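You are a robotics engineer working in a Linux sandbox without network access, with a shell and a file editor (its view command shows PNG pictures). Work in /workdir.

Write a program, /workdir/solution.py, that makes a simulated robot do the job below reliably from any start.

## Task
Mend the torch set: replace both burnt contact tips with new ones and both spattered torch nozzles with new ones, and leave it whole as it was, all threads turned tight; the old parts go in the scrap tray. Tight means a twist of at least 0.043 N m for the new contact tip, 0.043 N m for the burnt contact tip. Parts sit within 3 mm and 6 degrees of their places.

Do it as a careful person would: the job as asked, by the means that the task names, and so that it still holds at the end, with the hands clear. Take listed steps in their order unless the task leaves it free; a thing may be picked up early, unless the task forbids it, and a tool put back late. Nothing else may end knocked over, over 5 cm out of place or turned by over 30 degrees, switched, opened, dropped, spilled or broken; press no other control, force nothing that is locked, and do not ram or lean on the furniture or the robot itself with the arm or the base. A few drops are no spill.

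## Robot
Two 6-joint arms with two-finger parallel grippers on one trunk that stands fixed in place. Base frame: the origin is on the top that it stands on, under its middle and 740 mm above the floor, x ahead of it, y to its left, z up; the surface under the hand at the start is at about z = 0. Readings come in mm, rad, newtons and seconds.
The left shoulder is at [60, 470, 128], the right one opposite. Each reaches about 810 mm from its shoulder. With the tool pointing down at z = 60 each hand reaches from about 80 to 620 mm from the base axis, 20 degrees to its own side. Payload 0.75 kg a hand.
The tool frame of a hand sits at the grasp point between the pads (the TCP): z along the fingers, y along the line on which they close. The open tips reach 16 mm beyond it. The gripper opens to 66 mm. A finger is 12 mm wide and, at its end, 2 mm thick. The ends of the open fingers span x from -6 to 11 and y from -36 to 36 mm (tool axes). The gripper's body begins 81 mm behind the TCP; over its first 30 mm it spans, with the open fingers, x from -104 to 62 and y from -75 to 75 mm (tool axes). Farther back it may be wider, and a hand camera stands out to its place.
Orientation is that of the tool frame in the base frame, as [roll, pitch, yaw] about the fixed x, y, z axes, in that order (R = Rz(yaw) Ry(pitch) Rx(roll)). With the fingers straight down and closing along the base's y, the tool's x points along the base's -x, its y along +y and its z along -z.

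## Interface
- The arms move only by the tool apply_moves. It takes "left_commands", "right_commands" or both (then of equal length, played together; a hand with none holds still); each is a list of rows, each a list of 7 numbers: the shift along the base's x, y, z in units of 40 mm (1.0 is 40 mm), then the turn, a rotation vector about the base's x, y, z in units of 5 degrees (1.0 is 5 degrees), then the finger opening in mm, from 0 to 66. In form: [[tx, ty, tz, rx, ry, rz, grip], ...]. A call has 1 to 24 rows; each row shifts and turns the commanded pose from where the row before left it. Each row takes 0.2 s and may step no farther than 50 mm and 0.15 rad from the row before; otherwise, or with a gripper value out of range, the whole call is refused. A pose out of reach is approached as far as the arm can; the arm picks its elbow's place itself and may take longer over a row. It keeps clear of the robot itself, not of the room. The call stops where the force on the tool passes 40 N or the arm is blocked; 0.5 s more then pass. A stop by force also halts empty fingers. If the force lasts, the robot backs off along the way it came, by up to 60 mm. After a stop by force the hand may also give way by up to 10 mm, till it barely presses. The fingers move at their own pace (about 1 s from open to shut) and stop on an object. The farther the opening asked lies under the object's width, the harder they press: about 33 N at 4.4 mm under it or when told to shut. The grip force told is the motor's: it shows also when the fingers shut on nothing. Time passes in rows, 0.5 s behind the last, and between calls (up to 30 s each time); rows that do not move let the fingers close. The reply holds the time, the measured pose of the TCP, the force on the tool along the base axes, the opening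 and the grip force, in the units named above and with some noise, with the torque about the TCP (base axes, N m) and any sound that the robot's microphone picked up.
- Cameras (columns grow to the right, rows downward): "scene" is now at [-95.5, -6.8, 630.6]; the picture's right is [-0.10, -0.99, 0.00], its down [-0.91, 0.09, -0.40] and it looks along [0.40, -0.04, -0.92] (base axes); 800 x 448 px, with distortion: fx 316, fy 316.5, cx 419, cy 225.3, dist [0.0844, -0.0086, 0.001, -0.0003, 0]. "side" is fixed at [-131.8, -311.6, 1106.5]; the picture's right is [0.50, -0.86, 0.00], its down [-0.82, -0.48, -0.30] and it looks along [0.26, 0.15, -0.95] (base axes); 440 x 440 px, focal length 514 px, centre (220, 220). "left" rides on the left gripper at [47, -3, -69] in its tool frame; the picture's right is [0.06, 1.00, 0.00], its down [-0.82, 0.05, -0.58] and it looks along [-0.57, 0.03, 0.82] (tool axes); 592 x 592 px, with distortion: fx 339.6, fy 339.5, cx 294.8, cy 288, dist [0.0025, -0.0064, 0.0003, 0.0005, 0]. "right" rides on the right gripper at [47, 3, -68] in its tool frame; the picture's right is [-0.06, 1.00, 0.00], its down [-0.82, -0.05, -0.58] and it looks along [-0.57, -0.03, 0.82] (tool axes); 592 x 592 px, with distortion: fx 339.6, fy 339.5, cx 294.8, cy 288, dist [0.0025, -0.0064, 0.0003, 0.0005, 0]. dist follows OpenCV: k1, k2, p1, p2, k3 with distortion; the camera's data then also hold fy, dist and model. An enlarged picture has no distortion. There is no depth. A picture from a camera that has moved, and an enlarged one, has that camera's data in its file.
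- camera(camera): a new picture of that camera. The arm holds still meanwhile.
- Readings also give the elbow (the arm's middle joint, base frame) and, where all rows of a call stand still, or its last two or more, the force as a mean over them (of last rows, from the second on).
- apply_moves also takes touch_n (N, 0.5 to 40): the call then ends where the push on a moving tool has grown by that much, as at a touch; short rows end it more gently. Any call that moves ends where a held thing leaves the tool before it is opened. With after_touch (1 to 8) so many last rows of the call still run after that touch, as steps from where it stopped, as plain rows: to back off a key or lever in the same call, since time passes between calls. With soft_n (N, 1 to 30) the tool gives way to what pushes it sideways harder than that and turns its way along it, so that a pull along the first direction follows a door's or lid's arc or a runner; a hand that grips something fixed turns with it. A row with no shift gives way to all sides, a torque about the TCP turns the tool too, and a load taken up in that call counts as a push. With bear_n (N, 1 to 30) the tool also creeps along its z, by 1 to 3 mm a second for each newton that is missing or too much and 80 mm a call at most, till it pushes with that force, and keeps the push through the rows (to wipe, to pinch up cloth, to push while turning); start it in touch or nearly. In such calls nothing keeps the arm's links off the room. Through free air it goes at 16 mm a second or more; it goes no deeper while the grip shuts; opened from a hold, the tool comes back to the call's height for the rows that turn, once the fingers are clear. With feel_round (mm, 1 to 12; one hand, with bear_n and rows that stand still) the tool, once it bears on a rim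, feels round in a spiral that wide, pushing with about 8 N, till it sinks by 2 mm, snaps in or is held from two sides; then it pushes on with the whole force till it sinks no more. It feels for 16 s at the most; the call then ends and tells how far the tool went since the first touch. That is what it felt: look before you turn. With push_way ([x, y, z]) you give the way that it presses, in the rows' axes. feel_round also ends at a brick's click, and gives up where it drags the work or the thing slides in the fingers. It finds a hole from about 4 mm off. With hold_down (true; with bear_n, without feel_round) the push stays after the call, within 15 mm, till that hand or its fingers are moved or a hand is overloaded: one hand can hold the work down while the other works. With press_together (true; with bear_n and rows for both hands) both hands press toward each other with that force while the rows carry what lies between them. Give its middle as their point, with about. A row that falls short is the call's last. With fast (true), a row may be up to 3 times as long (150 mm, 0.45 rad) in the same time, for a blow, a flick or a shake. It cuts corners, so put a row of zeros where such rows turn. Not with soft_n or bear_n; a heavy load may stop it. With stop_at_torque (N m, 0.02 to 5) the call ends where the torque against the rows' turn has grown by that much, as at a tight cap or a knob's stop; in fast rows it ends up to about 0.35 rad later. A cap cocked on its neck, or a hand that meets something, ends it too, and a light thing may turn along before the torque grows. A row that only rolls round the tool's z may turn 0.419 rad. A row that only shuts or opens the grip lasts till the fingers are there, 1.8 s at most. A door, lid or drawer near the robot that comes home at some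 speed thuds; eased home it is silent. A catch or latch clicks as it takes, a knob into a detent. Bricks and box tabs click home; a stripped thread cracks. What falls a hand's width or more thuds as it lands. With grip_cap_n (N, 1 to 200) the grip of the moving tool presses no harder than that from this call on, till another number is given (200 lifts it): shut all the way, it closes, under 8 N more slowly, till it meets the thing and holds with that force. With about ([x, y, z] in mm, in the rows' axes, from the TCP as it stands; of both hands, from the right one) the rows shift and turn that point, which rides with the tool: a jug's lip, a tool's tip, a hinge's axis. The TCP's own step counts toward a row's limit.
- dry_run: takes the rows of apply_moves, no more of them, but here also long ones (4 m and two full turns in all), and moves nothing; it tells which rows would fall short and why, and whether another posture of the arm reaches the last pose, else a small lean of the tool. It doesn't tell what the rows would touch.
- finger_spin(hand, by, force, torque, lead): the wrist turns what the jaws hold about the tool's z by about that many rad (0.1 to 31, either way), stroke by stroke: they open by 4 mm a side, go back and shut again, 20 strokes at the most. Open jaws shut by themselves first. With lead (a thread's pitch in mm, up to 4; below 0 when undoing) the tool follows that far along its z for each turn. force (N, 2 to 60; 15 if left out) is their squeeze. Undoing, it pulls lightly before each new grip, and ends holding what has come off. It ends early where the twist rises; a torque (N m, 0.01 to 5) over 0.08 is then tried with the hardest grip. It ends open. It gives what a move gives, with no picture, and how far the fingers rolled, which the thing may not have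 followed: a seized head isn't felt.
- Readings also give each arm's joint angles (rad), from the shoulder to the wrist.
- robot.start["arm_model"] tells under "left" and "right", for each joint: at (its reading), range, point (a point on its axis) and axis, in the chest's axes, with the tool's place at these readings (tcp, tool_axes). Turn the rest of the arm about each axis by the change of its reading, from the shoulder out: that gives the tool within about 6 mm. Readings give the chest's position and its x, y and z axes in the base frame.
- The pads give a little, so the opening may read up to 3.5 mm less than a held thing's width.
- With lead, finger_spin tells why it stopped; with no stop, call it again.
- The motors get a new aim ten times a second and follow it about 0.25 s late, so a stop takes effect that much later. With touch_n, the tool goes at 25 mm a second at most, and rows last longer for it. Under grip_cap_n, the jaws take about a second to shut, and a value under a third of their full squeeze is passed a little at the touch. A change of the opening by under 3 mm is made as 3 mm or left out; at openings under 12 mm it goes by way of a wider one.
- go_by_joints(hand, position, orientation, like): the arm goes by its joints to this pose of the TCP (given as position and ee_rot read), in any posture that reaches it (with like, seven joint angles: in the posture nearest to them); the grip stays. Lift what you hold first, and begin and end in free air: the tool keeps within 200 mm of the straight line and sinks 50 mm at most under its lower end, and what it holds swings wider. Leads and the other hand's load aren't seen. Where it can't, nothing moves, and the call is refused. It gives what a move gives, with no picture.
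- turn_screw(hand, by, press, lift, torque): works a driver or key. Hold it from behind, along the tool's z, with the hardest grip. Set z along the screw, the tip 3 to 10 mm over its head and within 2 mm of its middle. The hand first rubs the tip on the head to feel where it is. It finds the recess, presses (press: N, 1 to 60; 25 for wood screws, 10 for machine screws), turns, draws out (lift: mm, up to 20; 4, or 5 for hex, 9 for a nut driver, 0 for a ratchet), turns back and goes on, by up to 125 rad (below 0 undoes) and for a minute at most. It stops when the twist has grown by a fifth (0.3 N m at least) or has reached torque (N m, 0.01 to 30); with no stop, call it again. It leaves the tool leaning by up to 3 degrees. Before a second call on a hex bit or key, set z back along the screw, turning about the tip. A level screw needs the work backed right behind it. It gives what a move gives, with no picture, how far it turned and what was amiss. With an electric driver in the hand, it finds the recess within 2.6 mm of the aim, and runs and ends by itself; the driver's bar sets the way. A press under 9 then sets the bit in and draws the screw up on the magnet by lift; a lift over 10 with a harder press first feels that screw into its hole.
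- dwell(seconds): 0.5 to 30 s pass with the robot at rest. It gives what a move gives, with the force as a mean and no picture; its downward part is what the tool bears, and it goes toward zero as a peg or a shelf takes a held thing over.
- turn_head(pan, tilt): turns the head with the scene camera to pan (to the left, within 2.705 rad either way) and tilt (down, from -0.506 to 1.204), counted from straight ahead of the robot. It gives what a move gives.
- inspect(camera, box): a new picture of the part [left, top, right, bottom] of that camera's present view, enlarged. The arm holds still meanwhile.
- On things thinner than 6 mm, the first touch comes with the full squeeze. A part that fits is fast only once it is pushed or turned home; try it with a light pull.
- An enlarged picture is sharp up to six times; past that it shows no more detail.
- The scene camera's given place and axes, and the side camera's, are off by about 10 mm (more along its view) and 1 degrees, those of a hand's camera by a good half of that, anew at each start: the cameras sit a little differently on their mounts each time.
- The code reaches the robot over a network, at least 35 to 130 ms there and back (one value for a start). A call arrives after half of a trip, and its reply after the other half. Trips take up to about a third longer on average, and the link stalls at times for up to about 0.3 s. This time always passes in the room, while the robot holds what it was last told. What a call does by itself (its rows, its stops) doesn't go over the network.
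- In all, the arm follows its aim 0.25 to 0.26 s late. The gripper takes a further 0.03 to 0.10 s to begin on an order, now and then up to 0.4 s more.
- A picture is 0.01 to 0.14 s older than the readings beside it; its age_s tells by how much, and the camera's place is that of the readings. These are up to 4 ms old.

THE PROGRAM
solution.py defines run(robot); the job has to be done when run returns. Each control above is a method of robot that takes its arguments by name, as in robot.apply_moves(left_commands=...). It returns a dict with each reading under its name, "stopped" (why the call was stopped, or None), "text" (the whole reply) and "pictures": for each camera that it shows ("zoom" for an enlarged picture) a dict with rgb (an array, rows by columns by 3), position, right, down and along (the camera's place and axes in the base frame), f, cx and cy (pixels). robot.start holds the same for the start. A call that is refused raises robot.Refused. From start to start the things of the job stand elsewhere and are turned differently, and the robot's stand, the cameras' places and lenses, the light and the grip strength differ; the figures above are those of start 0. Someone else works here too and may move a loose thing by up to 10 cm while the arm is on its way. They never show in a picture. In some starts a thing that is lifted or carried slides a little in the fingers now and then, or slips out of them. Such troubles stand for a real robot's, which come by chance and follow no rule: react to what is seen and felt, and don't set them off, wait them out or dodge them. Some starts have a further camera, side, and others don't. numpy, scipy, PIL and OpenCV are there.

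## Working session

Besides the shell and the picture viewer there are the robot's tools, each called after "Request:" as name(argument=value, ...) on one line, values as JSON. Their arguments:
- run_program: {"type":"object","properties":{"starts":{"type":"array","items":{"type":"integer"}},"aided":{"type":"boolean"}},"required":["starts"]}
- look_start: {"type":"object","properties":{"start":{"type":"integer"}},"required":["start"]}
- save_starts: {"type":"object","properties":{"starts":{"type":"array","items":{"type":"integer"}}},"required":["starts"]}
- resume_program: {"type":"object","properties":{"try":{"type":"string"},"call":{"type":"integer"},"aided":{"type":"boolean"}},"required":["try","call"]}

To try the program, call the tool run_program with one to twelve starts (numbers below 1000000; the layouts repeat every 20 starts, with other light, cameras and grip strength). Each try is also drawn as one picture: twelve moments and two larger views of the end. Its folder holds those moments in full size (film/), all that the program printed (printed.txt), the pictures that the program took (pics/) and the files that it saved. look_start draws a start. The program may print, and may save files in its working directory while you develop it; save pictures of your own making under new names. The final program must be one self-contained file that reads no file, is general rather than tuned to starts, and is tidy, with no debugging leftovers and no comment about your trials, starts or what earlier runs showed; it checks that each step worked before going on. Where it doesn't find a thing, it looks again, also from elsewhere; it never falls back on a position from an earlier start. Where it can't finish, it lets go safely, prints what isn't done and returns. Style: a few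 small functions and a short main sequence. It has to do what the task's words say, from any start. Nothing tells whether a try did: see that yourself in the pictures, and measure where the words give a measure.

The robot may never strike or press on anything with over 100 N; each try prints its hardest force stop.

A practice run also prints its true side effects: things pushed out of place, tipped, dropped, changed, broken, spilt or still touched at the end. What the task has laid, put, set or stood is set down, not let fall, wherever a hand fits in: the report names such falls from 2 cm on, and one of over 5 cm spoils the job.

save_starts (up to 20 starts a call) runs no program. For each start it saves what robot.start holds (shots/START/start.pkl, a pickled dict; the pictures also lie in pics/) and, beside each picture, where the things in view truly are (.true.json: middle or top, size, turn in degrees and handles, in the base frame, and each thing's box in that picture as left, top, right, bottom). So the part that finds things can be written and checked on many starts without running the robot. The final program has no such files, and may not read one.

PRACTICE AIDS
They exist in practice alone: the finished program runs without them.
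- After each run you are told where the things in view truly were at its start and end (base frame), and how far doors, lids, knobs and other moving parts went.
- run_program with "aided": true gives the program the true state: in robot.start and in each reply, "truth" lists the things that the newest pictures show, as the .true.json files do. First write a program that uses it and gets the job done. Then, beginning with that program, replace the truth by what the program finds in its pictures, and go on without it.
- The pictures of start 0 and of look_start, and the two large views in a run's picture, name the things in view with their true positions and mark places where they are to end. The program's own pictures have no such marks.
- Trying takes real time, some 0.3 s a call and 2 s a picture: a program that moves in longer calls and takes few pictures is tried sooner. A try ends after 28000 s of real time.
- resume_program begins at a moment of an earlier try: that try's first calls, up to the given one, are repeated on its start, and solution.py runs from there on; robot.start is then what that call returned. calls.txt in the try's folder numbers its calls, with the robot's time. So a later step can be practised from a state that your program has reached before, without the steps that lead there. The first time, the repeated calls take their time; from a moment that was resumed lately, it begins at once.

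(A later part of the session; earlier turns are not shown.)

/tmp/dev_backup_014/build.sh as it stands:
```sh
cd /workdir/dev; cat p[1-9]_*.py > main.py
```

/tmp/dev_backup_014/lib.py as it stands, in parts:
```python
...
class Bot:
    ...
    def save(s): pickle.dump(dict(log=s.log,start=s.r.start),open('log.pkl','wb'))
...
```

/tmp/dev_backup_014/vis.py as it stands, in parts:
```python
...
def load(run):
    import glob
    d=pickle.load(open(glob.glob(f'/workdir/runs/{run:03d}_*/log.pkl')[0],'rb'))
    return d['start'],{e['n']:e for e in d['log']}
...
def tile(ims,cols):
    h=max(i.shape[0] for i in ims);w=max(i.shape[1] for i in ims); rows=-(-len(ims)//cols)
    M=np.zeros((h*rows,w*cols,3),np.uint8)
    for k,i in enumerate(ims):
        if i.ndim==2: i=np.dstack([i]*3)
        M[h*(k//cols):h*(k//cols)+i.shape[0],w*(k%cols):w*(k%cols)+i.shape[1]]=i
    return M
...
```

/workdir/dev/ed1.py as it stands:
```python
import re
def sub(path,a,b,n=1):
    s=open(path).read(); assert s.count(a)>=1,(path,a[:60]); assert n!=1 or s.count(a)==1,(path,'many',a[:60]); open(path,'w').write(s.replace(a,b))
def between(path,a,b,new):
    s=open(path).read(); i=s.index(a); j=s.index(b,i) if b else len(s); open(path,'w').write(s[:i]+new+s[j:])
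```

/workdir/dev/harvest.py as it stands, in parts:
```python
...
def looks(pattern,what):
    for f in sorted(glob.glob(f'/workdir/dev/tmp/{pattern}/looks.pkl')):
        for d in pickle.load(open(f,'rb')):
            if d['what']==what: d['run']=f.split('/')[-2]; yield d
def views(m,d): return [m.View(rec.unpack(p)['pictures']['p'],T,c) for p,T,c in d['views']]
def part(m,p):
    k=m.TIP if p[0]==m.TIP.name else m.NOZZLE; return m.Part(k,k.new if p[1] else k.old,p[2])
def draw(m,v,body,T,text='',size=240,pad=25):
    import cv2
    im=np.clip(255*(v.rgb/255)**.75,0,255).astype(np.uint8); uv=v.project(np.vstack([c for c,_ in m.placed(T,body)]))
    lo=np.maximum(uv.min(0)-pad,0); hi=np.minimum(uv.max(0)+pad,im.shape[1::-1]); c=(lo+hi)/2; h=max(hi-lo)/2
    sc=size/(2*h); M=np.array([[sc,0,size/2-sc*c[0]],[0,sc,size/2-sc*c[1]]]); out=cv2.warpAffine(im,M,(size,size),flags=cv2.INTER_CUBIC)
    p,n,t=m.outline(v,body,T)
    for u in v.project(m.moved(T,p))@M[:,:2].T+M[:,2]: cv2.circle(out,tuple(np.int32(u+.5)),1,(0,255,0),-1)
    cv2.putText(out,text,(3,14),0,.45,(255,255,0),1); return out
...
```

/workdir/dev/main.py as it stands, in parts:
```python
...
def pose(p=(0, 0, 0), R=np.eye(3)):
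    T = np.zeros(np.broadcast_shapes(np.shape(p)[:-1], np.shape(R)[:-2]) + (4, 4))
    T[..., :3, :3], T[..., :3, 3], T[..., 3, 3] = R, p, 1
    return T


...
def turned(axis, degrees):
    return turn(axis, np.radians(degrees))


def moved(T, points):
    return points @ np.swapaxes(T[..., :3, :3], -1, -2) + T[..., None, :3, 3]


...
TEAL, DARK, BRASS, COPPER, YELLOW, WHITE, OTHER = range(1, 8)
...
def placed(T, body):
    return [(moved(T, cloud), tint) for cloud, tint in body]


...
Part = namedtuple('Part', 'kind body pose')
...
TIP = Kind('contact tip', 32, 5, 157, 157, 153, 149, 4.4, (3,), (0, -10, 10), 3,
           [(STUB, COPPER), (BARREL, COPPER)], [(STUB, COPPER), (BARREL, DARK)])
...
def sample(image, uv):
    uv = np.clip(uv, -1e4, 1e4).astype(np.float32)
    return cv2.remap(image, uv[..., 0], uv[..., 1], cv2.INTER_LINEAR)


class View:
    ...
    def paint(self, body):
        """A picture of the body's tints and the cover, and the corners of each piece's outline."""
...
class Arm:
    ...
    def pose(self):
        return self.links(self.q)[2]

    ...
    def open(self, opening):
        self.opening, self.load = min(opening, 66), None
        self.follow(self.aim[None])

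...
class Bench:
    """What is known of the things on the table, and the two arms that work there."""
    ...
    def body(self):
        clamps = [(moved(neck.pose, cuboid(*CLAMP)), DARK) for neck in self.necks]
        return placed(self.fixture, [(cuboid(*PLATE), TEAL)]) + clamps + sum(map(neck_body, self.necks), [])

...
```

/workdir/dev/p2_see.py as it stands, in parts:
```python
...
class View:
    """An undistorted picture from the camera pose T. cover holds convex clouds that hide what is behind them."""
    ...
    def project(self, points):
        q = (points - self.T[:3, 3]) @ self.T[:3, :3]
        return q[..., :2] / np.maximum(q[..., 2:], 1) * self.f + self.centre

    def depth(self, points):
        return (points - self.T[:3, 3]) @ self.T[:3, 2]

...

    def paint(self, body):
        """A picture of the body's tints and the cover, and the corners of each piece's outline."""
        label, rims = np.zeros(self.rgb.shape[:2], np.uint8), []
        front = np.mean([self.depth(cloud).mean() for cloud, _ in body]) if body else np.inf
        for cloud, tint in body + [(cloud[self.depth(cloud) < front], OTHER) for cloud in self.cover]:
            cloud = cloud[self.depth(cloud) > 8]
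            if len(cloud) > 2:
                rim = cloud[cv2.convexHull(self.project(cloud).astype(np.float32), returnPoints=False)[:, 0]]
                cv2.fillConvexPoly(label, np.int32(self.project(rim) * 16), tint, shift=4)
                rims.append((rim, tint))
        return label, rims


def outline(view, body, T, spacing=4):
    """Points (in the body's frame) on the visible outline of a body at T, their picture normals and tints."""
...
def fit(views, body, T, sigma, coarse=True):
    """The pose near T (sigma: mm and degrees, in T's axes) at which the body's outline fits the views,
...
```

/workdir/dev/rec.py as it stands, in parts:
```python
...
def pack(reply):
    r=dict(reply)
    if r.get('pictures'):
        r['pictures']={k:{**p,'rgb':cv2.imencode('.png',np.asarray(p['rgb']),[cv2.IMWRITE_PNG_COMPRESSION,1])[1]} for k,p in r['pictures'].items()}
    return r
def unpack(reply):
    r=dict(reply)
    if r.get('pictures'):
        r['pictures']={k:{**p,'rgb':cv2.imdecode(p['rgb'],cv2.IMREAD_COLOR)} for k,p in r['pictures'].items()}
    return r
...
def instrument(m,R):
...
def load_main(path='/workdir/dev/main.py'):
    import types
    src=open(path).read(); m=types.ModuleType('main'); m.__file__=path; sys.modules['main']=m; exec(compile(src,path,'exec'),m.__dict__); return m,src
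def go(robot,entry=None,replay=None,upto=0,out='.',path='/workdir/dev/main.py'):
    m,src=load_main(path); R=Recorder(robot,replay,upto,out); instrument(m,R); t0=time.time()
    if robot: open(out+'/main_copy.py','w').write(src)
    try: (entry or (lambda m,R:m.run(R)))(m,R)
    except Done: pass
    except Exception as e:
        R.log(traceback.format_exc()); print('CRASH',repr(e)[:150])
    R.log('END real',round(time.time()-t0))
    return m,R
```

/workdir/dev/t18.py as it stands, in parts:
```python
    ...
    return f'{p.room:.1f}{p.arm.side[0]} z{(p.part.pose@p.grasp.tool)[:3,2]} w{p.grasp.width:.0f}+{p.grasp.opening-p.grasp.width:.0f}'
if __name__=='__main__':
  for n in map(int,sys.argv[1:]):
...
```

Request:
run_program(starts=[43,44,45,48,49,50,54,55,56,57,58,59], aided=true)

```text
start 43: the program ran to its end; ended at 985 s after 684 calls; force stops 0; side effects: none; picture: runs/017_start43/film.png
truly, at the start (base frame, mm): new contact tip middle [293.0, -127.0, 5.0], turned 169.0 degrees; new torch nozzle middle [83.0, 12.0, 13.0], turned -6.0 degrees; new contact tip middle [94.0, -122.0, 5.0], turned 21.0 degrees; new torch nozzle middle [237.0, -277.0, 13.0], turned 10.0 degrees; burnt contact tip middle [197.0, 65.0, 149.0], turned -90.0 degrees; burnt contact tip middle [197.0, -85.0, 149.0], turned -90.0 degrees; spattered torch nozzle middle [197.0, 65.0, 135.0], turned -90.0 degrees; spattered torch nozzle middle [197.0, -85.0, 135.0], turned -90.0 degrees; scrap tray top [116.0, 259.0, 4.0], turned -79.0 degrees; torch neck leaflet middle [438.0, 83.0, 133.0], turned -90.0 degrees; scrap tray middle [116.0, 259.0, 15.0], turned -79.0 degrees
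truly, at the end (base frame, mm): new contact tip middle [293.0, -127.0, 5.0], turned 169.0 degrees; new torch nozzle middle [83.0, 12.0, 13.0], turned -6.0 degrees; new contact tip middle [329.0, -236.0, 5.0], turned 119.0 degrees; new torch nozzle middle [237.0, -277.0, 13.0], turned 10.0 degrees; burnt contact tip middle [175.0, 224.0, 20.0], turned 41.0 degrees; burnt contact tip middle [77.0, 248.0, 20.0], turned 97.0 degrees; spattered torch nozzle middle [131.0, 215.0, 34.0], turned -120.0 degrees; spattered torch nozzle middle [167.0, 267.0, 34.0], turned -149.0 degrees; scrap tray top [116.0, 259.0, 4.0], turned -79.0 degrees; scrap tray middle [116.0, 259.0, 15.0], turned -79.0 degrees; tripod work light middle [149.0, 906.0, -40.0], turned 90.0 degrees
renew: the contact tip cannot be seen in the fingers
renew: the contact tip cannot be seen in the fingers
renew: the contact tip cannot be lined up with the neck
renew: the contact tip cannot be seen in the fingers
renew: the contact tip cannot be seen in the fingers
renew: the contact tip cannot be seen in the fingers
Not done: renew the right contact tip.
Not done: renew the left contact tip.
Not done: renew the right nozzle.
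Not done: renew the left nozzle.

start 44: the program ran to its end; ended at 892 s after 582 calls; force stops 0; side effects: none; picture: runs/017_start44/film.png
truly, at the start (base frame, mm): new contact tip middle [231.0, -53.0, 5.0], turned 154.0 degrees; new torch nozzle middle [150.0, -246.0, 12.0], turned -85.0 degrees; new contact tip middle [35.0, -163.0, 5.0], turned 57.0 degrees; new torch nozzle middle [126.0, -220.0, 12.0], turned -57.0 degrees; burnt contact tip middle [147.0, 15.0, 149.0], turned -90.0 degrees; burnt contact tip middle [147.0, -135.0, 149.0], turned -90.0 degrees; spattered torch nozzle middle [147.0, 15.0, 135.0], turned -90.0 degrees; spattered torch nozzle middle [147.0, -135.0, 135.0], turned -90.0 degrees; scrap tray top [100.0, 203.0, 4.0], turned -63.0 degrees; torch neck leaflet middle [378.0, -167.0, 133.0], turned -95.0 degrees; tripod work light middle [99.0, 856.0, -40.0], turned 90.0 degrees
truly, at the end (base frame, mm): new contact tip middle [147.0, -135.0, 149.0], turned -178.0 degrees; new torch nozzle middle [147.0, -135.0, 135.0], turned 138.0 degrees; new contact tip middle [147.0, 15.0, 149.0], turned -146.0 degrees; new torch nozzle middle [147.0, 15.0, 135.0], turned -17.0 degrees; burnt contact tip middle [41.0, 223.0, 20.0], turned 10.0 degrees; burnt contact tip middle [81.0, 140.0, 20.0], turned 76.0 degrees; spattered torch nozzle middle [162.0, 185.0, 34.0], turned -89.0 degrees; spattered torch nozzle middle [98.0, 201.0, 34.0], turned -149.0 degrees; scrap tray top [100.0, 203.0, 4.0], turned -63.0 degrees; tripod work light middle [99.0, 856.0, -40.0], turned 90.0 degrees; torch neck leaflet middle [378.0, -167.0, 133.0], turned -95.0 degrees; scrap tray middle [100.0, 203.0, 15.0], turned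 -63.0 degrees

start 45: the program ran to its end; ended at 1221 s after 792 calls; force stops 0; side effects: none; picture: runs/017_start45/film.png
truly, at the start (base frame, mm): new contact tip middle [21.0, -193.0, 5.0], turned 165.0 degrees; new torch nozzle middle [188.0, -84.0, 22.0], turned -75.0 degrees; new contact tip middle [257.0, -277.0, 5.0], turned 17.0 degrees; new torch nozzle middle [59.0, -113.0, 13.0], turned 109.0 degrees; burnt contact tip middle [147.0, 15.0, 149.0], turned -90.0 degrees; burnt contact tip middle [147.0, -135.0, 149.0], turned -90.0 degrees; spattered torch nozzle middle [147.0, 15.0, 135.0], turned -90.0 degrees; spattered torch nozzle middle [147.0, -135.0, 135.0], turned -90.0 degrees; scrap tray top [146.0, 272.0, 4.0], turned -72.0 degrees; scrap tray middle [146.0, 272.0, 15.0], turned -72.0 degrees; tripod work light middle [99.0, 856.0, -40.0], turned 90.0 degrees
truly, at the end (base frame, mm): new contact tip middle [147.0, 15.0, 149.0], turned -60.0 degrees; new torch nozzle middle [147.0, 15.0, 135.0], turned -57.0 degrees; new contact tip middle [147.0, -135.0, 149.0], turned -106.0 degrees; new torch nozzle middle [147.0, -135.0, 135.0], turned -66.0 degrees; burnt contact tip middle [206.0, 245.0, 20.0], turned -16.0 degrees; burnt contact tip middle [107.0, 263.0, 20.0], turned 8.0 degrees; spattered torch nozzle middle [123.0, 219.0, 34.0], turned 32.0 degrees; spattered torch nozzle middle [194.0, 291.0, 34.0], turned 126.0 degrees; scrap tray top [146.0, 272.0, 4.0], turned -72.0 degrees; scrap tray middle [146.0, 272.0, 15.0], turned -72.0 degrees; tripod work light middle [99.0, 856.0, -40.0], turned 90.0 degrees
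renew: the contact tip cannot be seen in the fingers
renew: the contact tip cannot be seen in the fingers

start 48: the program ran to its end; ended at 1017 s after 669 calls; force stops 0; side effects: none; picture: runs/017_start48/film.png
truly, at the start (base frame, mm): new contact tip middle [259.0, -353.0, 5.0], turned 22.0 degrees; new torch nozzle middle [75.0, -234.0, 13.0], turned 89.0 degrees; new contact tip middle [98.0, -179.0, 5.0], turned -86.0 degrees; new torch nozzle middle [253.0, -392.0, 13.0], turned 164.0 degrees; burnt contact tip middle [197.0, 15.0, 149.0], turned -90.0 degrees; burnt contact tip middle [197.0, -135.0, 149.0], turned -90.0 degrees; spattered torch nozzle middle [197.0, 15.0, 135.0], turned -90.0 degrees; spattered torch nozzle middle [197.0, -135.0, 135.0], turned -90.0 degrees; scrap tray top [176.0, 237.0, 4.0], turned -60.0 degrees; tripod work light middle [149.0, 856.0, -40.0], turned 90.0 degrees; scrap tray middle [176.0, 237.0, 15.0], turned -60.0 degrees; torch neck leaflet middle [469.0, -80.0, 133.0], turned -81.0 degrees
truly, at the end (base frame, mm): new contact tip middle [197.0, 15.0, 149.0], turned -58.0 degrees; new torch nozzle middle [197.0, -135.0, 135.0], turned -81.0 degrees; new contact tip middle [197.0, -135.0, 149.0], turned 179.0 degrees; new torch nozzle middle [197.0, 15.0, 135.0], turned 135.0 degrees; burnt contact tip middle [145.0, 215.0, 20.0], turned 128.0 degrees; burnt contact tip middle [182.0, 237.0, 20.0], turned 93.0 degrees; spattered torch nozzle middle [167.0, 178.0, 34.0], turned -4.0 degrees; spattered torch nozzle middle [224.0, 259.0, 34.0], turned -118.0 degrees; scrap tray top [176.0, 236.0, 4.0], turned -60.0 degrees; tripod work light middle [149.0, 856.0, -40.0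], turned 90.0 degrees; scrap tray middle [176.0, 236.0, 15.0], turned -60.0 degrees
renew: the contact tip is no longer where it was

start 49: the program ran to its end; ended at 1040 s after 701 calls; force stops 0; side effects: none; picture: runs/017_start49/film.png
truly, at the start (base frame, mm): new contact tip middle [252.0, -215.0, 5.0], turned 119.0 degrees; new torch nozzle middle [93.0, -136.0, 13.0], turned -180.0 degrees; new contact tip middle [117.0, -78.0, 5.0], turned -180.0 degrees; new torch nozzle middle [52.0, -255.0, 13.0], turned -124.0 degrees; burnt contact tip middle [197.0, 65.0, 149.0], turned -90.0 degrees; burnt contact tip middle [197.0, -85.0, 149.0], turned -90.0 degrees; spattered torch nozzle middle [197.0, 65.0, 135.0], turned -90.0 degrees; spattered torch nozzle middle [197.0, -85.0, 135.0], turned -90.0 degrees; scrap tray top [162.0, 258.0, 4.0], turned -81.0 degrees; torch neck leaflet middle [441.0, -105.0, 133.0], turned -103.0 degrees; scrap tray middle [162.0, 258.0, 15.0], turned -81.0 degrees
truly, at the end (base frame, mm): new contact tip middle [197.0, 65.0, 149.0], turned -123.0 degrees; new torch nozzle middle [197.0, 65.0, 135.0], turned 176.0 degrees; new contact tip middle [197.0, -85.0, 149.0], turned -178.0 degrees; new torch nozzle middle [197.0, -85.0, 135.0], turned -144.0 degrees; burnt contact tip middle [206.0, 312.0, 20.0], turned 16.0 degrees; burnt contact tip middle [131.0, 209.0, 20.0], turned 100.0 degrees; spattered torch nozzle middle [219.0, 223.0, 34.0], turned -89.0 degrees; spattered torch nozzle middle [171.0, 260.0, 34.0], turned -147.0 degrees; scrap tray top [162.0, 258.0, 4.0], turned -81.0 degrees; scrap tray middle [162.0, 258.0, 15.0], turned -81.0 degrees; tripod work light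 middle [149.0, 906.0, -40.0], turned 90.0 degrees
renew: the contact tip cannot be lined up with the neck
renew: the right arm stopped in row 5 (right hand): the arm was blocked
renew: the right arm stopped in row 7 (right hand): the held thing left the tool

start 50: the program ran to its end; ended at 1115 s after 743 calls; force stops 0; side effects: none; picture: runs/017_start50/film.png
truly, at the start (base frame, mm): new contact tip middle [277.0, -208.0, 5.0], turned 136.0 degrees; new torch nozzle middle [48.0, -102.0, 13.0], turned 86.0 degrees; new contact tip middle [315.0, -75.0, 5.0], turned -60.0 degrees; new torch nozzle middle [211.0, 26.0, 23.0], turned 88.0 degrees; burnt contact tip middle [197.0, 115.0, 149.0], turned -90.0 degrees; burnt contact tip middle [197.0, -35.0, 149.0], turned -90.0 degrees; spattered torch nozzle middle [197.0, 115.0, 135.0], turned -90.0 degrees; spattered torch nozzle middle [197.0, -35.0, 135.0], turned -90.0 degrees; scrap tray top [118.0, 263.0, 4.0], turned -61.0 degrees; torch neck leaflet middle [442.0, -22.0, 133.0], turned -90.0 degrees; scrap tray middle [118.0, 263.0, 15.0], turned -61.0 degrees
truly, at the end (base frame, mm): new contact tip middle [197.0, -35.0, 149.0], turned -176.0 degrees; new torch nozzle middle [197.0, -35.0, 135.0], turned -66.0 degrees; new contact tip middle [197.0, 115.0, 149.0], turned -32.0 degrees; new torch nozzle middle [197.0, 115.0, 135.0], turned 44.0 degrees; burnt contact tip middle [111.0, 205.0, 20.0], turned 99.0 degrees; burnt contact tip middle [89.0, 246.0, 20.0], turned 133.0 degrees; spattered torch nozzle middle [167.0, 289.0, 34.0], turned -149.0 degrees; spattered torch nozzle middle [151.0, 227.0, 34.0], turned -29.0 degrees; scrap tray top [118.0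, 263.0, 4.0], turned -61.0 degrees; scrap tray middle [118.0, 263.0, 15.0], turned -61.0 degrees
renew: the contact tip cannot be seen in the fingers
renew: the right arm stopped in row 10 (right hand): the held thing left the tool

start 54: the program ran to its end; ended at 986 s after 630 calls; force stops 0; side effects: none; picture: runs/017_start54/film.png
truly, at the start (base frame, mm): new contact tip middle [79.0, 23.0, 5.0], turned -30.0 degrees; new torch nozzle middle [183.0, -78.0, 23.0], turned -31.0 degrees; new contact tip middle [17.0, -235.0, 5.0], turned -176.0 degrees; new torch nozzle middle [83.0, -317.0, 27.0], turned 129.0 degrees; burnt contact tip middle [147.0, 15.0, 149.0], turned -90.0 degrees; burnt contact tip middle [147.0, -135.0, 149.0], turned -90.0 degrees; spattered torch nozzle middle [147.0, 15.0, 135.0], turned -90.0 degrees; spattered torch nozzle middle [147.0, -135.0, 135.0], turned -90.0 degrees; scrap tray top [144.0, 269.0, 4.0], turned -70.0 degrees; scrap tray middle [144.0, 269.0, 15.0], turned -70.0 degrees; tripod work light middle [99.0, 856.0, -40.0], turned 90.0 degrees
truly, at the end (base frame, mm): new contact tip middle [147.0, 15.0, 149.0], turned 51.0 degrees; new torch nozzle middle [147.0, 15.0, 135.0], turned -11.0 degrees; new contact tip middle [147.0, -135.0, 149.0], turned -28.0 degrees; new torch nozzle middle [147.0, -135.0, 135.0], turned -29.0 degrees; burnt contact tip middle [151.0, 272.0, 20.0], turned 7.0 degrees; burnt contact tip middle [203.0, 244.0, 20.0], turned 92.0 degrees; spattered torch nozzle middle [121.0, 216.0, 34.0], turned 31.0 degrees; spattered torch nozzle middle [175.0, 328.0, 34.0], turned -119.0 degrees; scrap tray top [144.0, 269.0, 4.0], turned -70.0 degrees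; scrap tray middle [144.0, 269.0, 15.0], turned -70.0 degrees; tripod work light middle [99.0, 856.0, -40.0], turned 90.0 degrees

start 55: the program ran to its end; ended at 1047 s after 712 calls; force stops 0; side effects: none; picture: runs/017_start55/film.png
truly, at the start (base frame, mm): new contact tip middle [142.0, 44.0, 5.0], turned 131.0 degrees; new torch nozzle middle [225.0, -194.0, 13.0], turned 62.0 degrees; new contact tip middle [57.0, -305.0, 5.0], turned -167.0 degrees; new torch nozzle middle [248.0, -372.0, 13.0], turned -46.0 degrees; burnt contact tip middle [197.0, 65.0, 149.0], turned -90.0 degrees; burnt contact tip middle [197.0, -85.0, 149.0], turned -90.0 degrees; spattered torch nozzle middle [197.0, 65.0, 135.0], turned -90.0 degrees; spattered torch nozzle middle [197.0, -85.0, 135.0], turned -90.0 degrees; scrap tray top [109.0, 251.0, 4.0], turned -97.0 degrees; torch neck leaflet middle [374.0, -10.0, 133.0], turned -85.0 degrees; scrap tray middle [109.0, 251.0, 15.0], turned -97.0 degrees
truly, at the end (base frame, mm): new contact tip middle [142.0, 44.0, 5.0], turned 131.0 degrees; new torch nozzle middle [225.0, -194.0, 13.0], turned 62.0 degrees; new contact tip middle [83.0, -140.0, 5.0], turned -86.0 degrees; new torch nozzle middle [248.0, -372.0, 13.0], turned -46.0 degrees; burnt contact tip middle [64.0, 254.0, 20.0], turned -21.0 degrees; burnt contact tip middle [150.0, 196.0, 20.0], turned 97.0 degrees; spattered torch nozzle middle [102.0, 203.0, 34.0], turned 0.0 degrees; spattered torch nozzle middle [154.0, 242.0, 34.0], turned -150.0 degrees; scrap tray top [109.0, 251.0, 4.0], turned -97.0 degrees; scrap tray middle [109.0, 251.0, 15.0], turned -97.0 degrees; tripod work light middle [149.0, 906.0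, -40.0], turned 90.0 degrees
renew: the contact tip cannot be seen in the fingers
renew: the contact tip cannot be seen in the fingers
renew: the contact tip cannot be seen in the fingers
renew: the contact tip cannot be seen in the fingers
renew: the contact tip cannot be seen in the fingers
renew: the contact tip cannot be seen in the fingers
Not done: renew the right contact tip.
Not done: renew the left contact tip.
Not done: renew the right nozzle.
Not done: renew the left nozzle.

start 56: the program ran to its end; ended at 1234 s after 761 calls; force stops 0; side effects: none; picture: runs/017_start56/film.png
truly, at the start (base frame, mm): new contact tip middle [216.0, -358.0, 5.0], turned -51.0 degrees; new torch nozzle middle [9.0, -96.0, 13.0], turned 101.0 degrees; new contact tip middle [48.0, -82.0, 5.0], turned 136.0 degrees; new torch nozzle middle [115.0, -136.0, 22.0], turned 113.0 degrees; burnt contact tip middle [147.0, 15.0, 149.0], turned -90.0 degrees; burnt contact tip middle [147.0, -135.0, 149.0], turned -90.0 degrees; spattered torch nozzle middle [147.0, 15.0, 135.0], turned -90.0 degrees; spattered torch nozzle middle [147.0, -135.0, 135.0], turned -90.0 degrees; scrap tray top [25.0, 247.0, 4.0], turned -85.0 degrees; torch neck leaflet middle [394.0, -162.0, 133.0], turned -75.0 degrees; tripod work light middle [99.0, 856.0, -40.0], turned 90.0 degrees
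truly, at the end (base frame, mm): new contact tip middle [147.0, -135.0, 149.0], turned -61.0 degrees; new torch nozzle middle [147.0, 15.0, 135.0], turned -28.0 degrees; new contact tip middle [147.0, 15.0, 149.0], turned -33.0 degrees; new torch nozzle middle [147.0, -135.0, 135.0], turned -121.0 degrees; burnt contact tip middle [29.0, 207.0, 20.0], turned 11.0 degrees; burnt contact tip middle [-19.0, 290.0, 20.0], turned -92.0 degrees; spattered torch nozzle middle [-13.0, 200.0, 34.0], turned -117.0 degrees; spattered torch nozzle middle [71.0, 254.0, 34.0], turned -29.0 degrees; scrap tray top [25.0, 247.0, 4.0], turned -85.0 degrees; tripod work light middle [99.0, 856.0, -40.0], turned 90.0 degrees; torch neck leaflet middle [394.0, -162.0, 133.0], turned -75.0 degrees
renew: the contact tip cannot be lined up with the neck

start 57: the program ran to its end; ended at 1016 s after 666 calls; force stops 1, the hardest at 49 N; side effects: none; picture: runs/017_start57/film.png
truly, at the start (base frame, mm): new contact tip middle [66.0, -136.0, 5.0], turned 166.0 degrees; new torch nozzle middle [161.0, -86.0, 23.0], turned -73.0 degrees; new contact tip middle [36.0, -212.0, 5.0], turned 82.0 degrees; new torch nozzle middle [87.0, -70.0, 17.0], turned -123.0 degrees; burnt contact tip middle [147.0, 15.0, 149.0], turned -90.0 degrees; burnt contact tip middle [147.0, -135.0, 149.0], turned -90.0 degrees; spattered torch nozzle middle [147.0, 15.0, 135.0], turned -90.0 degrees; spattered torch nozzle middle [147.0, -135.0, 135.0], turned -90.0 degrees; scrap tray top [139.0, 227.0, 4.0], turned -128.0 degrees; tripod work light middle [99.0, 856.0, -40.0], turned 90.0 degrees; scrap tray middle [139.0, 227.0, 15.0], turned -128.0 degrees
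truly, at the end (base frame, mm): new contact tip middle [147.0, -135.0, 149.0], turned -14.0 degrees; new torch nozzle middle [147.0, 15.0, 135.0], turned -84.0 degrees; new contact tip middle [147.0, 15.0, 149.0], turned 120.0 degrees; new torch nozzle middle [147.0, -135.0, 135.0], turned -35.0 degrees; burnt contact tip middle [185.0, 201.0, 20.0], turned 37.0 degrees; burnt contact tip middle [213.0, 235.0, 20.0], turned 2.0 degrees; spattered torch nozzle middle [157.0, 165.0, 34.0], turned 30.0 degrees; spattered torch nozzle middle [142.0, 230.0, 17.0], turned 69.0 degrees; scrap tray top [142.0, 223.0, 4.0], turned -128.0 degrees; scrap tray middle [142.0, 223.0, 15.0], turned -128.0 degrees; tripod work light middle [99.0, 856.0, -40.0], turned 90.0 degrees
renew: the right arm stopped in row 9 (right hand): the held thing left the tool
renew: the right hand shut to 34.6 mm instead of 32

start 58: the program ran to its end; ended at 1287 s after 849 calls; force stops 0; side effects: none; picture: runs/017_start58/film.png
truly, at the start (base frame, mm): new contact tip middle [58.0, -144.0, 5.0], turned -147.0 degrees; new torch nozzle middle [219.0, -172.0, 12.0], turned -154.0 degrees; new contact tip middle [244.0, -226.0, 5.0], turned 163.0 degrees; new torch nozzle middle [178.0, -9.0, 23.0], turned 179.0 degrees; burnt contact tip middle [197.0, 65.0, 149.0], turned -90.0 degrees; burnt contact tip middle [197.0, -85.0, 149.0], turned -90.0 degrees; spattered torch nozzle middle [197.0, 65.0, 135.0], turned -90.0 degrees; spattered torch nozzle middle [197.0, -85.0, 135.0], turned -90.0 degrees; scrap tray top [118.0, 243.0, 4.0], turned -59.0 degrees; torch neck leaflet middle [448.0, -78.0, 133.0], turned -101.0 degrees; scrap tray middle [118.0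, 243.0, 15.0], turned -59.0 degrees
truly, at the end (base frame, mm): new contact tip middle [197.0, 65.0, 149.0], turned 156.0 degrees; new torch nozzle middle [197.0, -85.0, 135.0], turned -134.0 degrees; new contact tip middle [197.0, -85.0, 149.0], turned 115.0 degrees; new torch nozzle middle [197.0, 65.0, 135.0], turned 55.0 degrees; burnt contact tip middle [84.0, 218.0, 20.0], turned 130.0 degrees; burnt contact tip middle [187.0, 230.0, 20.0], turned -27.0 degrees; spattered torch nozzle middle [110.0, 179.0, 34.0], turned -121.0 degrees; spattered torch nozzle middle [124.0, 241.0, 34.0], turned -26.0 degrees; scrap tray top [118.0, 241.0, 4.0], turned -59.0 degrees; scrap tray middle [118.0, 241.0, 15.0], turned -59.0 degrees; tripod work light middle [149.0, 906.0, -40.0], turned 90.0 degrees
renew: the contact tip cannot be seen in the fingers
renew: the contact tip cannot be seen in the fingers
renew: the contact tip is no longer where it was
renew: the contact tip cannot be seen in the fingers
renew: the contact tip cannot be seen in the fingers

start 59: the program ran to its end; ended at 1390 s after 885 calls; force stops 0; side effects: none; picture: runs/017_start59/film.png
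truly, at the start (base frame, mm): new contact tip middle [206.0, -350.0, 5.0], turned 17.0 degrees; new torch nozzle middle [142.0, -58.0, 23.0], turned -50.0 degrees; new contact tip middle [165.0, -197.0, 5.0], turned -91.0 degrees; new torch nozzle middle [122.0, -170.0, 23.0], turned -2.0 degrees; burnt contact tip middle [147.0, 15.0, 149.0], turned -90.0 degrees; burnt contact tip middle [147.0, -135.0, 149.0], turned -90.0 degrees; spattered torch nozzle middle [147.0, 15.0, 135.0], turned -90.0 degrees; spattered torch nozzle middle [147.0, -135.0, 135.0], turned -90.0 degrees; scrap tray top [106.0, 256.0, 4.0], turned -79.0 degrees; scrap tray middle [106.0, 256.0, 15.0], turned -79.0 degrees; tripod work light middle [99.0, 856.0, -40.0], turned 90.0 degrees
truly, at the end (base frame, mm): new contact tip middle [147.0, -135.0, 149.0], turned 102.0 degrees; new torch nozzle middle [147.0, 15.0, 135.0], turned 137.0 degrees; new contact tip middle [147.0, 15.0, 149.0], turned -15.0 degrees; new torch nozzle middle [147.0, -135.0, 135.0], turned 164.0 degrees; burnt contact tip middle [114.0, 260.0, 20.0], turned 120.0 degrees; burnt contact tip middle [68.0, 250.0, 20.0], turned -2.0 degrees; spattered torch nozzle middle [78.0, 206.0, 34.0], turned -118.0 degrees; spattered torch nozzle middle [158.0, 267.0, 34.0], turned 122.0 degrees; scrap tray top [106.0, 256.0, 4.0], turned -79.0 degrees; tripod work light middle [99.0, 856.0, -40.0], turned 90.0 degrees; scrap tray middle [106.0, 256.0, 15.0], turned -79.0 degrees
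scrap: the left hand does not see the fixture
scrap: the left hand does not see the fixture
renew: the contact tip is no longer where it was
renew: the right arm stopped in row 10 (right hand): the held thing left the tool
```

```bash
cd /workdir/dev; export OMP_NUM_THREADS=1; (python harvest.py /workdir/runs/017_start43 /workdir/runs/017_start45 /workdir/runs/017_start56 /workdir/runs/017_start50 & python harvest.py /workdir/runs/017_start55 /workdir/runs/017_start58 /workdir/runs/017_start49 /workdir/runs/017_start48; wait) 2>&1 | tail -3
cat > t29.py <<'E'
from harvest import *; import vis
m,_=rec.load_main(); ims=[]; cnt={}
for d in looks('017*','watch'):
    if d['res'] is None and cnt.setdefault(d['run'],0)<2:
        cnt[d['run']]+=1
        p=part(m,d['part']); V=views(m,d); T,s=m.fit(V,p.body,p.pose,(2.5,2.5,3,5,5,0))
        ims+=[draw(m,v,p.body,T,f"{d['run'][-2:]} {d['n']} {s:.2f}",200,70) for v in V]
vis.save(vis.tile(ims,6))
E
python t29.py
```

```text
(no output)
```

View /workdir/dev/m.png

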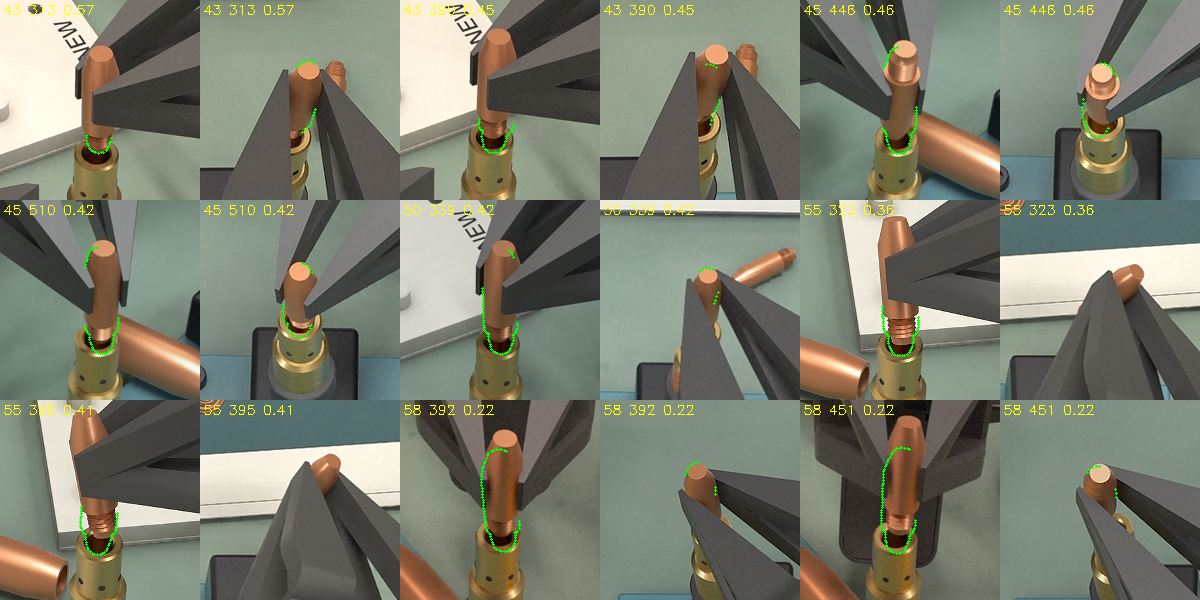

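```bash
cd /workdir/dev; export OMP_NUM_THREADS=1; cat > t30.py <<'E'
from harvest import *; import vis,cv2
m,_=rec.load_main(); ims=[]; cnt={}
for d in looks('017*','watch'):
    p=part(m,d['part'])
    if p.kind is m.TIP and p.pose[2,3]>170 and cnt.setdefault(d['run'],0)<1 and d['run'][-2:] in('43','45','55','58','56','49'):
        cnt[d['run']]+=1
        V=views(m,d); T,s=m.fit(V,p.body,p.pose,(2.5,2.5,3,5,5,0))
        for v in V:
            ims.append(draw(m,v,p.body,T,f"{d['run'][-2:]} {d['n']} {s:.2f}",200,70))
            lab=v.paint(m.placed(T,p.body))[0]
            r,g,b=np.moveaxis(cv2.GaussianBlur(v.rgb,(0,0),.8),2,0); light=r+g+b+30; red,blue=(r-g)/light,(b-g)/light
            v.rgb=np.dstack([np.clip(red*1000+50,0,255),v.tints[m.COPPER]*160,(lab==m.OTHER)*200])
            ims.append(draw(m,v,[(p.body[0][0],m.OTHER),(p.body[1][0],m.OTHER)],T,'',200,70))
vis.save(vis.tile(ims,8)[:,:,:])
E
python t30.py; n=$(grep -n "cannot be seen" ../runs/017_start45/log.txt | head -1 | cut -d: -f1); sed -n "1,${n}p" ../runs/017_start45/log.txt | tac | sed '/> renew/q' | tac | grep -E "fit|plan|survey|shut" | sed 's/  */ /g' | cut -c1-170 | tail -32
```

```text
393 t607 survey tray [142.8 269.2 -0. ] holder [ 85.1 -324.5 -0. ] leaflet [335. 34. 0.] n[175.4 -90.2 23.5][-1. -0.2 -0. ] n[ 47.2 -117.9 12.2][ 1. 0.3 -0. ] c[ 8.1 -197
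393 t607 plan none
393 t607 plan room 3.7 right [ 8.1 -197.7 4.3] toolz [ 0. -0. -1.] w 10 o 20 skew 0 cost 0.1
398 t618 fit 0.73 [-0.9 -1.3 1.3 1.2 -1.3 0. ] at [ 7.2 -196.5 3. ]
398 t618 fit 0.86 [ 0.7 -3.1 -2.1 0.3 0.2 0. ] at [ 6.3 -196.5 1.2]
398 t618 plan none
398 t618 plan room 0.7 right [ 6.3 -196.5 1.2] toolz [-0. 0. -1.] w 10 o 20 skew 0 cost 0.1
398 t618 plan room -39.2 left [ 6.3 -196.5 1.2] toolz [-0.1 -0.5 -0.9] w 32 o 42 skew 0 cost 0.9
398 t618 plan room 0.7 right [ 6.3 -196.5 1.2] toolz [-0. 0. -1.] w 10 o 20 skew 0 cost 0.1
404 t628 fit 0.83 [-0. -1.3 -0.6 0.8 0.1 0. ] at [ 5.7 -196.4 -0.1]
404 t628 fit 0.76 [-0.4 -0.8 0.2 1.8 -1.7 -0. ] at [ 6.2 -196.1 0.4]
408 t634 shut w 8.5 f 32.9 p [ 5.1 -195.2 16.8]
419 t658 fit 0.83 [-2.5 -0.3 -0.4 -0.4 0.4 0.2] at [ 51.1 108.7 235.7]
421 t658 fit 0.82 [ 0.8 -0.6 -1. -0. 0. -0. ] at [135.5 9. 1.2]
421 t658 fit 0.47 [ 0.5 -0.4 -0.2 -0. 0. -0. ] at [136.3 9.2 0.4]
421 t658 fit 0.84 [ 0.3 0.2 2.5 -2.1 -0.2 0. ] at [135.3 9.5 179.8]
429 t668 fit 0.84 [ 0.7 -0.8 -1.1 -0. 0. -0. ] at [135.7 9. 1.4]
429 t668 fit 0.42 [ 0.5 -0.4 -0.1 -0. 0. -0. ] at [136.3 9.2 0.2]
429 t668 fit 0.48 [-0.1 -0.5 0.1 -1.5 1. 0. ] at [136.3 10.2 162.1]
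429 t668 fit 0.48 [-0.1 -0.7 0. -2.4 1.2 -0. ] at [136.2 10.3 162.1]
435 t673 fit 0.83 [ 0.5 -0.5 -0.9 -0. 0. -0. ] at [135.7 9.3 1.1]
435 t673 fit 0.43 [ 0.5 -0.4 -0. -0. 0. -0. ] at [136.3 9.1 0.2]
435 t673 fit 0.44 [ 0.1 -0.5 -2.9 -7. -2. -0. ] at [135.6 10.2 156.8]
435 t673 fit 0.46 [ 0.5 -0.4 4.3 8.7 -1.4 -0. ] at [135.4 9.8 164. ]
438 t675 fit 0.86 [ 0.5 -0.5 -1.1 -0. 0. -0. ] at [135.6 9.3 1.2]
438 t675 fit 0.42 [ 0.5 -0.4 -0. -0. 0. -0. ] at [136.3 9.1 0.2]
438 t675 fit 0.53 [ 0.2 -0.5 -4. -8.5 -2.1 0. ] at [135.6 9.4 156.1]
438 t675 fit 0.58 [ 0.1 -0.5 -4. -8.5 -1.8 0. ] at [135.7 9.4 156. ]
446 t684 fit 0.83 [ 0.6 -0.7 -1.2 -0. 0. -0. ] at [135.7 9.1 1.4]
446 t684 fit 0.45 [ 0.5 -0.4 0. -0. 0. -0. ] at [136.4 9.2 0.1]
446 t684 fit 0.44 [-0.8 -0.4 -3.1 -6.9 0.2 -0. ] at [135.1 10.4 157.2]
446 t684 fit 0.44 [-1.1 -1. -0.2 -4.2 4.7 -0. ] at [134.8 11. 160.1]
```

View /workdir/dev/m.png

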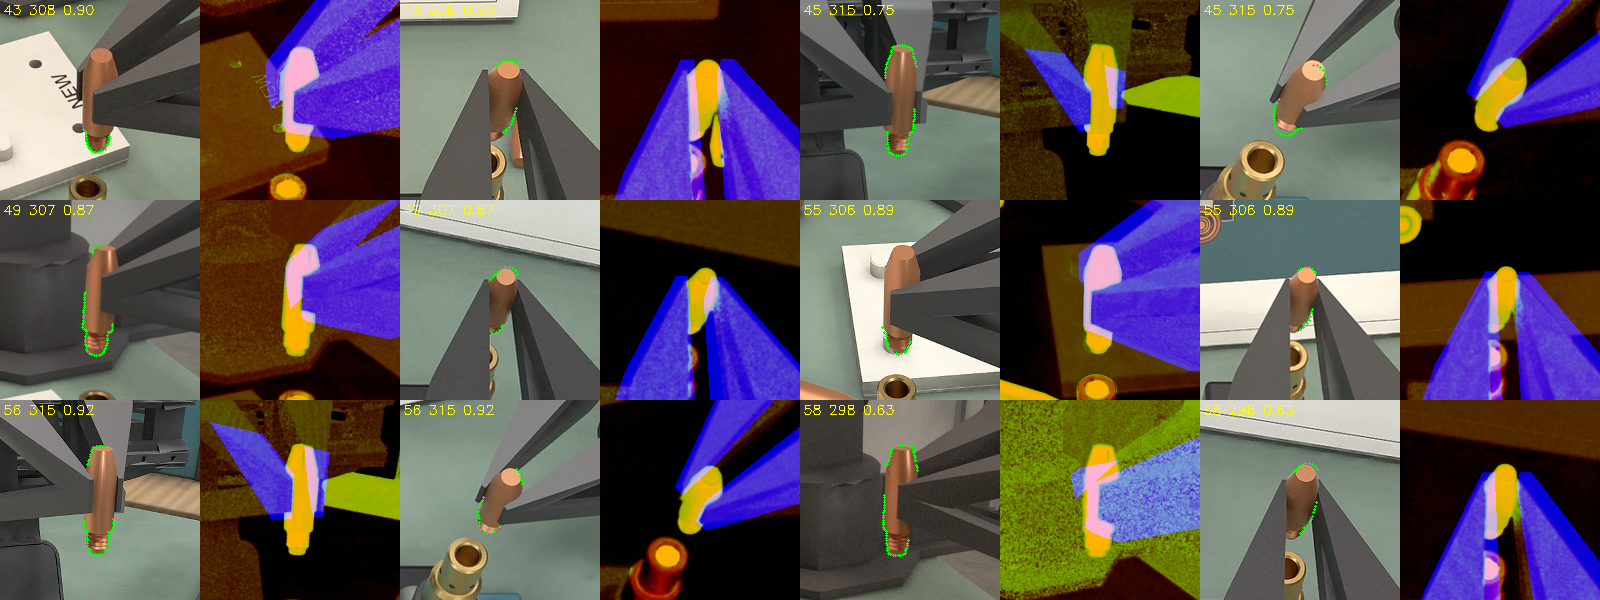

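```bash
cd /workdir/dev; export OMP_NUM_THREADS=1; cat > harvest.py <<'E'
"""replays tries (or hooks into live ones) and stores the pictures and inputs of check / watch / loose-part looks"""
import rec,sys,pickle,glob,os,numpy as np
def hook(m,R,folder):
    f=open(folder+'/looks.pkl','wb'); init=m.View.__init__; made=[]
    def put(d,views):
        d.update(n=R.n,truth=R.last.get('truth'),views=[(rec.pack({'pictures':{'p':p}}),T,c) for p,T,c in views]); pickle.dump(d,f); f.flush()
    def vi(v,picture,T,cover=()):
        init(v,picture,T,cover); v.made=(picture,T,list(cover)); made.append(v.made); del made[:-2]
    m.View.__init__=vi
    P=lambda p:(p.kind.name,p.body is p.kind.new,p.pose)
    ck=m.Bench.check
    def check(b,neck,kind,body):
        r=ck(b,neck,kind,body); put(dict(what='check',neck=neck.pose,side=neck.side,kind=kind.name,new=body is kind.new,res=r),made[-1:]); return r
    m.Bench.check=check
    w=m.watch
    def watch(b,arm,neck):
        d=dict(what='watch',part=P(arm.load._replace(pose=arm.pose@arm.load.pose)),neck=neck.pose,parts=[P(p) for p in neck.parts],arm=arm.pose,res=None)
        try: d['res']=w(b,arm,neck); return d['res']
        finally: put(d,made[-2:])
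    m.watch=watch
    fl=m.fit_loose
    def fit_loose(v,body,T):
        r=fl(v,body,T); k=m.TIP if body is m.TIP.new or body is m.TIP.old else m.NOZZLE
        put(dict(what='pick' if v.T[2,3]<200 else 'loose',part=(k.name,body is k.new,T),res=r),[v.made]); return r
    m.fit_loose=fit_loose
def harvest(folder):
    import io,contextlib
    d='/workdir/dev/tmp/'+os.path.basename(folder); os.makedirs(d,exist_ok=True)
    with contextlib.redirect_stdout(io.StringIO()): rec.go(None,None,folder,10**6,d,folder+'/main_copy.py')
def looks(pattern,what):
    for f in sorted(glob.glob(f'/workdir/dev/tmp/{pattern}/looks.pkl')+glob.glob(f'/workdir/runs/{pattern}/looks.pkl')):
        with open(f,'rb') as h:
            while True:
                try: ds=pickle.load(h)
                except EOFError: break
                for d in ds if isinstance(ds,list) else [ds]:
                    if d['what']==what: d['run']=f.split('/')[-2]; yield d
def views(m,d): return [m.View(rec.unpack(p)['pictures']['p'],T,c) for p,T,c in d['views']]
def part(m,p):
    k=m.TIP if p[0]==m.TIP.name else m.NOZZLE; return m.Part(k,k.new if p[1] else k.old,p[2])
def draw(m,v,body,T,text='',size=240,pad=25):
    import cv2
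    im=np.clip(255*(v.rgb/255)**.75,0,255).astype(np.uint8); uv=v.project(np.vstack([c for c,_ in m.placed(T,body)]))
    lo=np.maximum(uv.min(0)-pad,0); hi=np.minimum(uv.max(0)+pad,im.shape[1::-1]); c=(lo+hi)/2; h=max(hi-lo)/2
    sc=size/(2*h); M=np.array([[sc,0,size/2-sc*c[0]],[0,sc,size/2-sc*c[1]]]); out=cv2.warpAffine(im,M,(size,size),flags=cv2.INTER_CUBIC)
    p,n,t=m.outline(v,body,T)
    for u in v.project(m.moved(T,p))@M[:,:2].T+M[:,2]: cv2.circle(out,tuple(np.int32(u+.5)),0 if size<220 else 1,(0,255,0),-1)
    cv2.putText(out,text,(3,14),0,.45,(255,255,0),1); return out
if __name__=='__main__':
    for f in sys.argv[1:]: harvest(f)
E
cat > e.py <<'E'
from ed1 import *
sub('rec.py',"instrument(m,R); t0=time.time()","instrument(m,R); t0=time.time()\n    import harvest; harvest.hook(m,R,out)")
p='p2_see.py'
between(p,"    def paint(","            cloud = cloud[self.depth(cloud) > 8]",'''    def before(self, body):
        """The cover, cut off at the plane that holds the body's long axis and faces the camera."""
        if not body:
            return self.cover
        points = np.vstack([cloud for cloud, _ in body])
        centre, axis = points.mean(0), np.linalg.eigh(np.cov(points.T))[1][:, -1]
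        facing = np.cross(axis, np.cross(self.T[:3, 3] - centre, axis))
        return [cloud[(cloud - centre) @ facing > 0] for cloud in self.cover]

    def paint(self, body):
        """A picture of the body's tints and the cover, and the corners of each piece's outline."""
        label, rims = np.zeros(self.rgb.shape[:2], np.uint8), []
        for cloud, tint in body + [(cloud, OTHER) for cloud in self.before(body)]:
''')
E
python e.py; sh build.sh; rm -rf tmp/017*; (for s in 43 45 56 50 44 54; do python harvest.py /workdir/runs/017_start$s; done & for s in 55 58 49 48 57 59; do python harvest.py /workdir/runs/017_start$s; done; wait) 2>&1 | tail -3
cat > t31.py <<'E'
from harvest import *; import vis
m,_=rec.load_main(); ims=[]
for d in looks('017*','pick'):
    p=part(m,d['part'])
    if p.kind is m.TIP:
        v,=views(m,d); r=[m.fit([v],p.body,p.pose@m.turned('y',a),(5,2.5,6,5,8,0)) for a in(0,180)]
        if abs(r[0][1]-r[1][1])<.13 or r[0][1]<r[1][1] or r[0][1]<.7: ims.append(draw(m,v,p.body,r[0][0],f"{d['run'][-2:]} {d['n']} {r[0][1]:.2f} {r[1][1]:.2f}",200,25))
print(len(ims)); vis.save(vis.tile(ims[:21],7))
E
python t31.py
```

```text
26
```

View /workdir/dev/m.png

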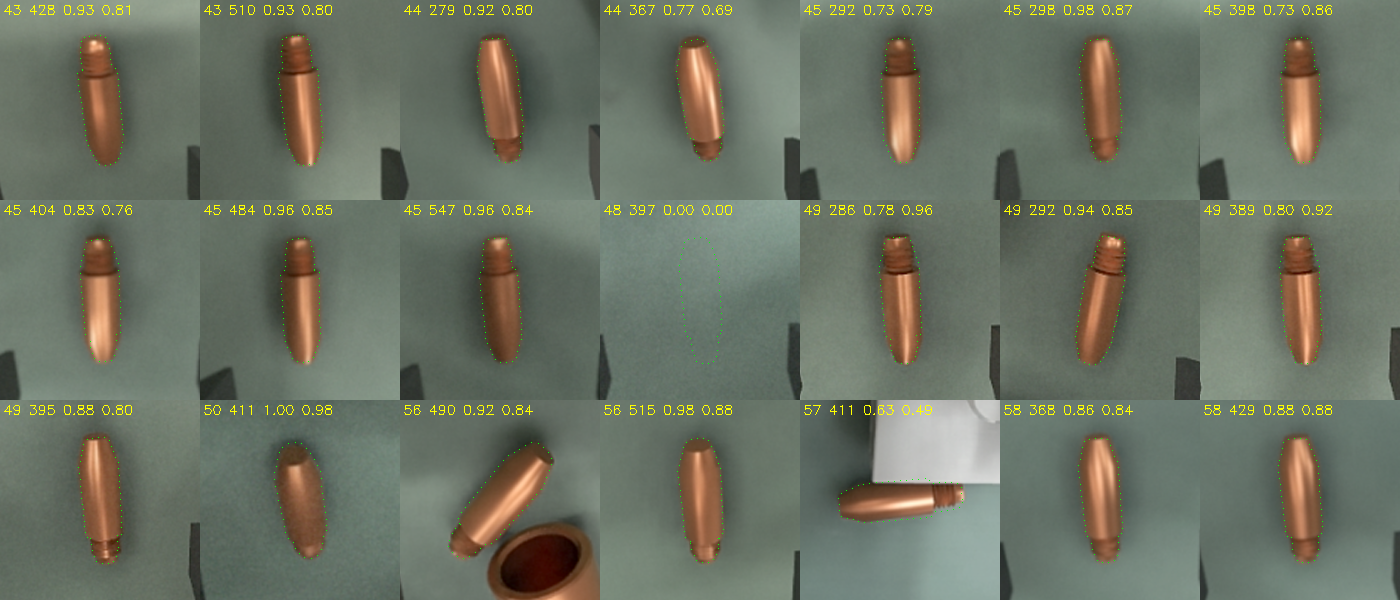

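```bash
cd /workdir/dev; export OMP_NUM_THREADS=1; cat > t32.py <<'E'
from harvest import *; import vis,cv2
m,_=rec.load_main(); acc=[]; ims=[]
for d in looks('017*','watch'):
    p=part(m,d['part'])
    if p.kind is m.TIP and p.pose[2,3]>170:
        V=views(m,d); T,s=m.fit(V,p.body,p.pose,(2.5,2.5,3,5,5,0)); v=V[0]
        ray=T[:3,3]-v.T[:3,3]; side=np.cross(T[:3,2],ray); side/=np.linalg.norm(side)
        z,x=np.meshgrid(np.arange(20,-22,-.1),np.arange(-8,8,.1),indexing='ij')
        P=T[:3,3]+z[...,None]*T[:3,2]+x[...,None]*side
        im=m.sample(v.rgb,v.project(P)); el=np.degrees(np.arcsin(-ray@T[:3,2]/np.linalg.norm(ray)))
        im=np.clip(255*(im/255)**.75,0,255).astype(np.uint8)
        for r,zz in((2.9,-16),(3.7,-12.8),(3.7,-8),(5,-8),(5,10),(3,16)):
            for sg in(-1,1): cv2.circle(im,(int((sg*r+8)*10),int((20-zz)*10)),2,(0,255,0),-1)
        cv2.putText(im,f"{d['run'][-2:]} {s:.2f} el{el:.0f}",(3,14),0,.45,(255,255,0),1); ims.append((el,s,im))
print(len(ims),np.sort([s for _,s,_ in ims]).round(2).tolist()); ims.sort(key=lambda a:a[0]); vis.save(vis.tile([i for *_,i in ims[:27:3]],9))
E
python t32.py
```

```text
40 [0.39, 0.41, 0.43, 0.48, 0.5, 0.58, 0.65, 0.66, 0.67, 0.67, 0.68, 0.69, 0.69, 0.69, 0.7, 0.7, 0.71, 0.71, 0.73, 0.74, 0.74, 0.75, 0.75, 0.75, 0.76, 0.77, 0.78, 0.79, 0.79, 0.8, 0.81, 0.82, 0.83, 0.85, 0.86, 0.86, 0.88, 0.89, 0.92, 0.93]
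```

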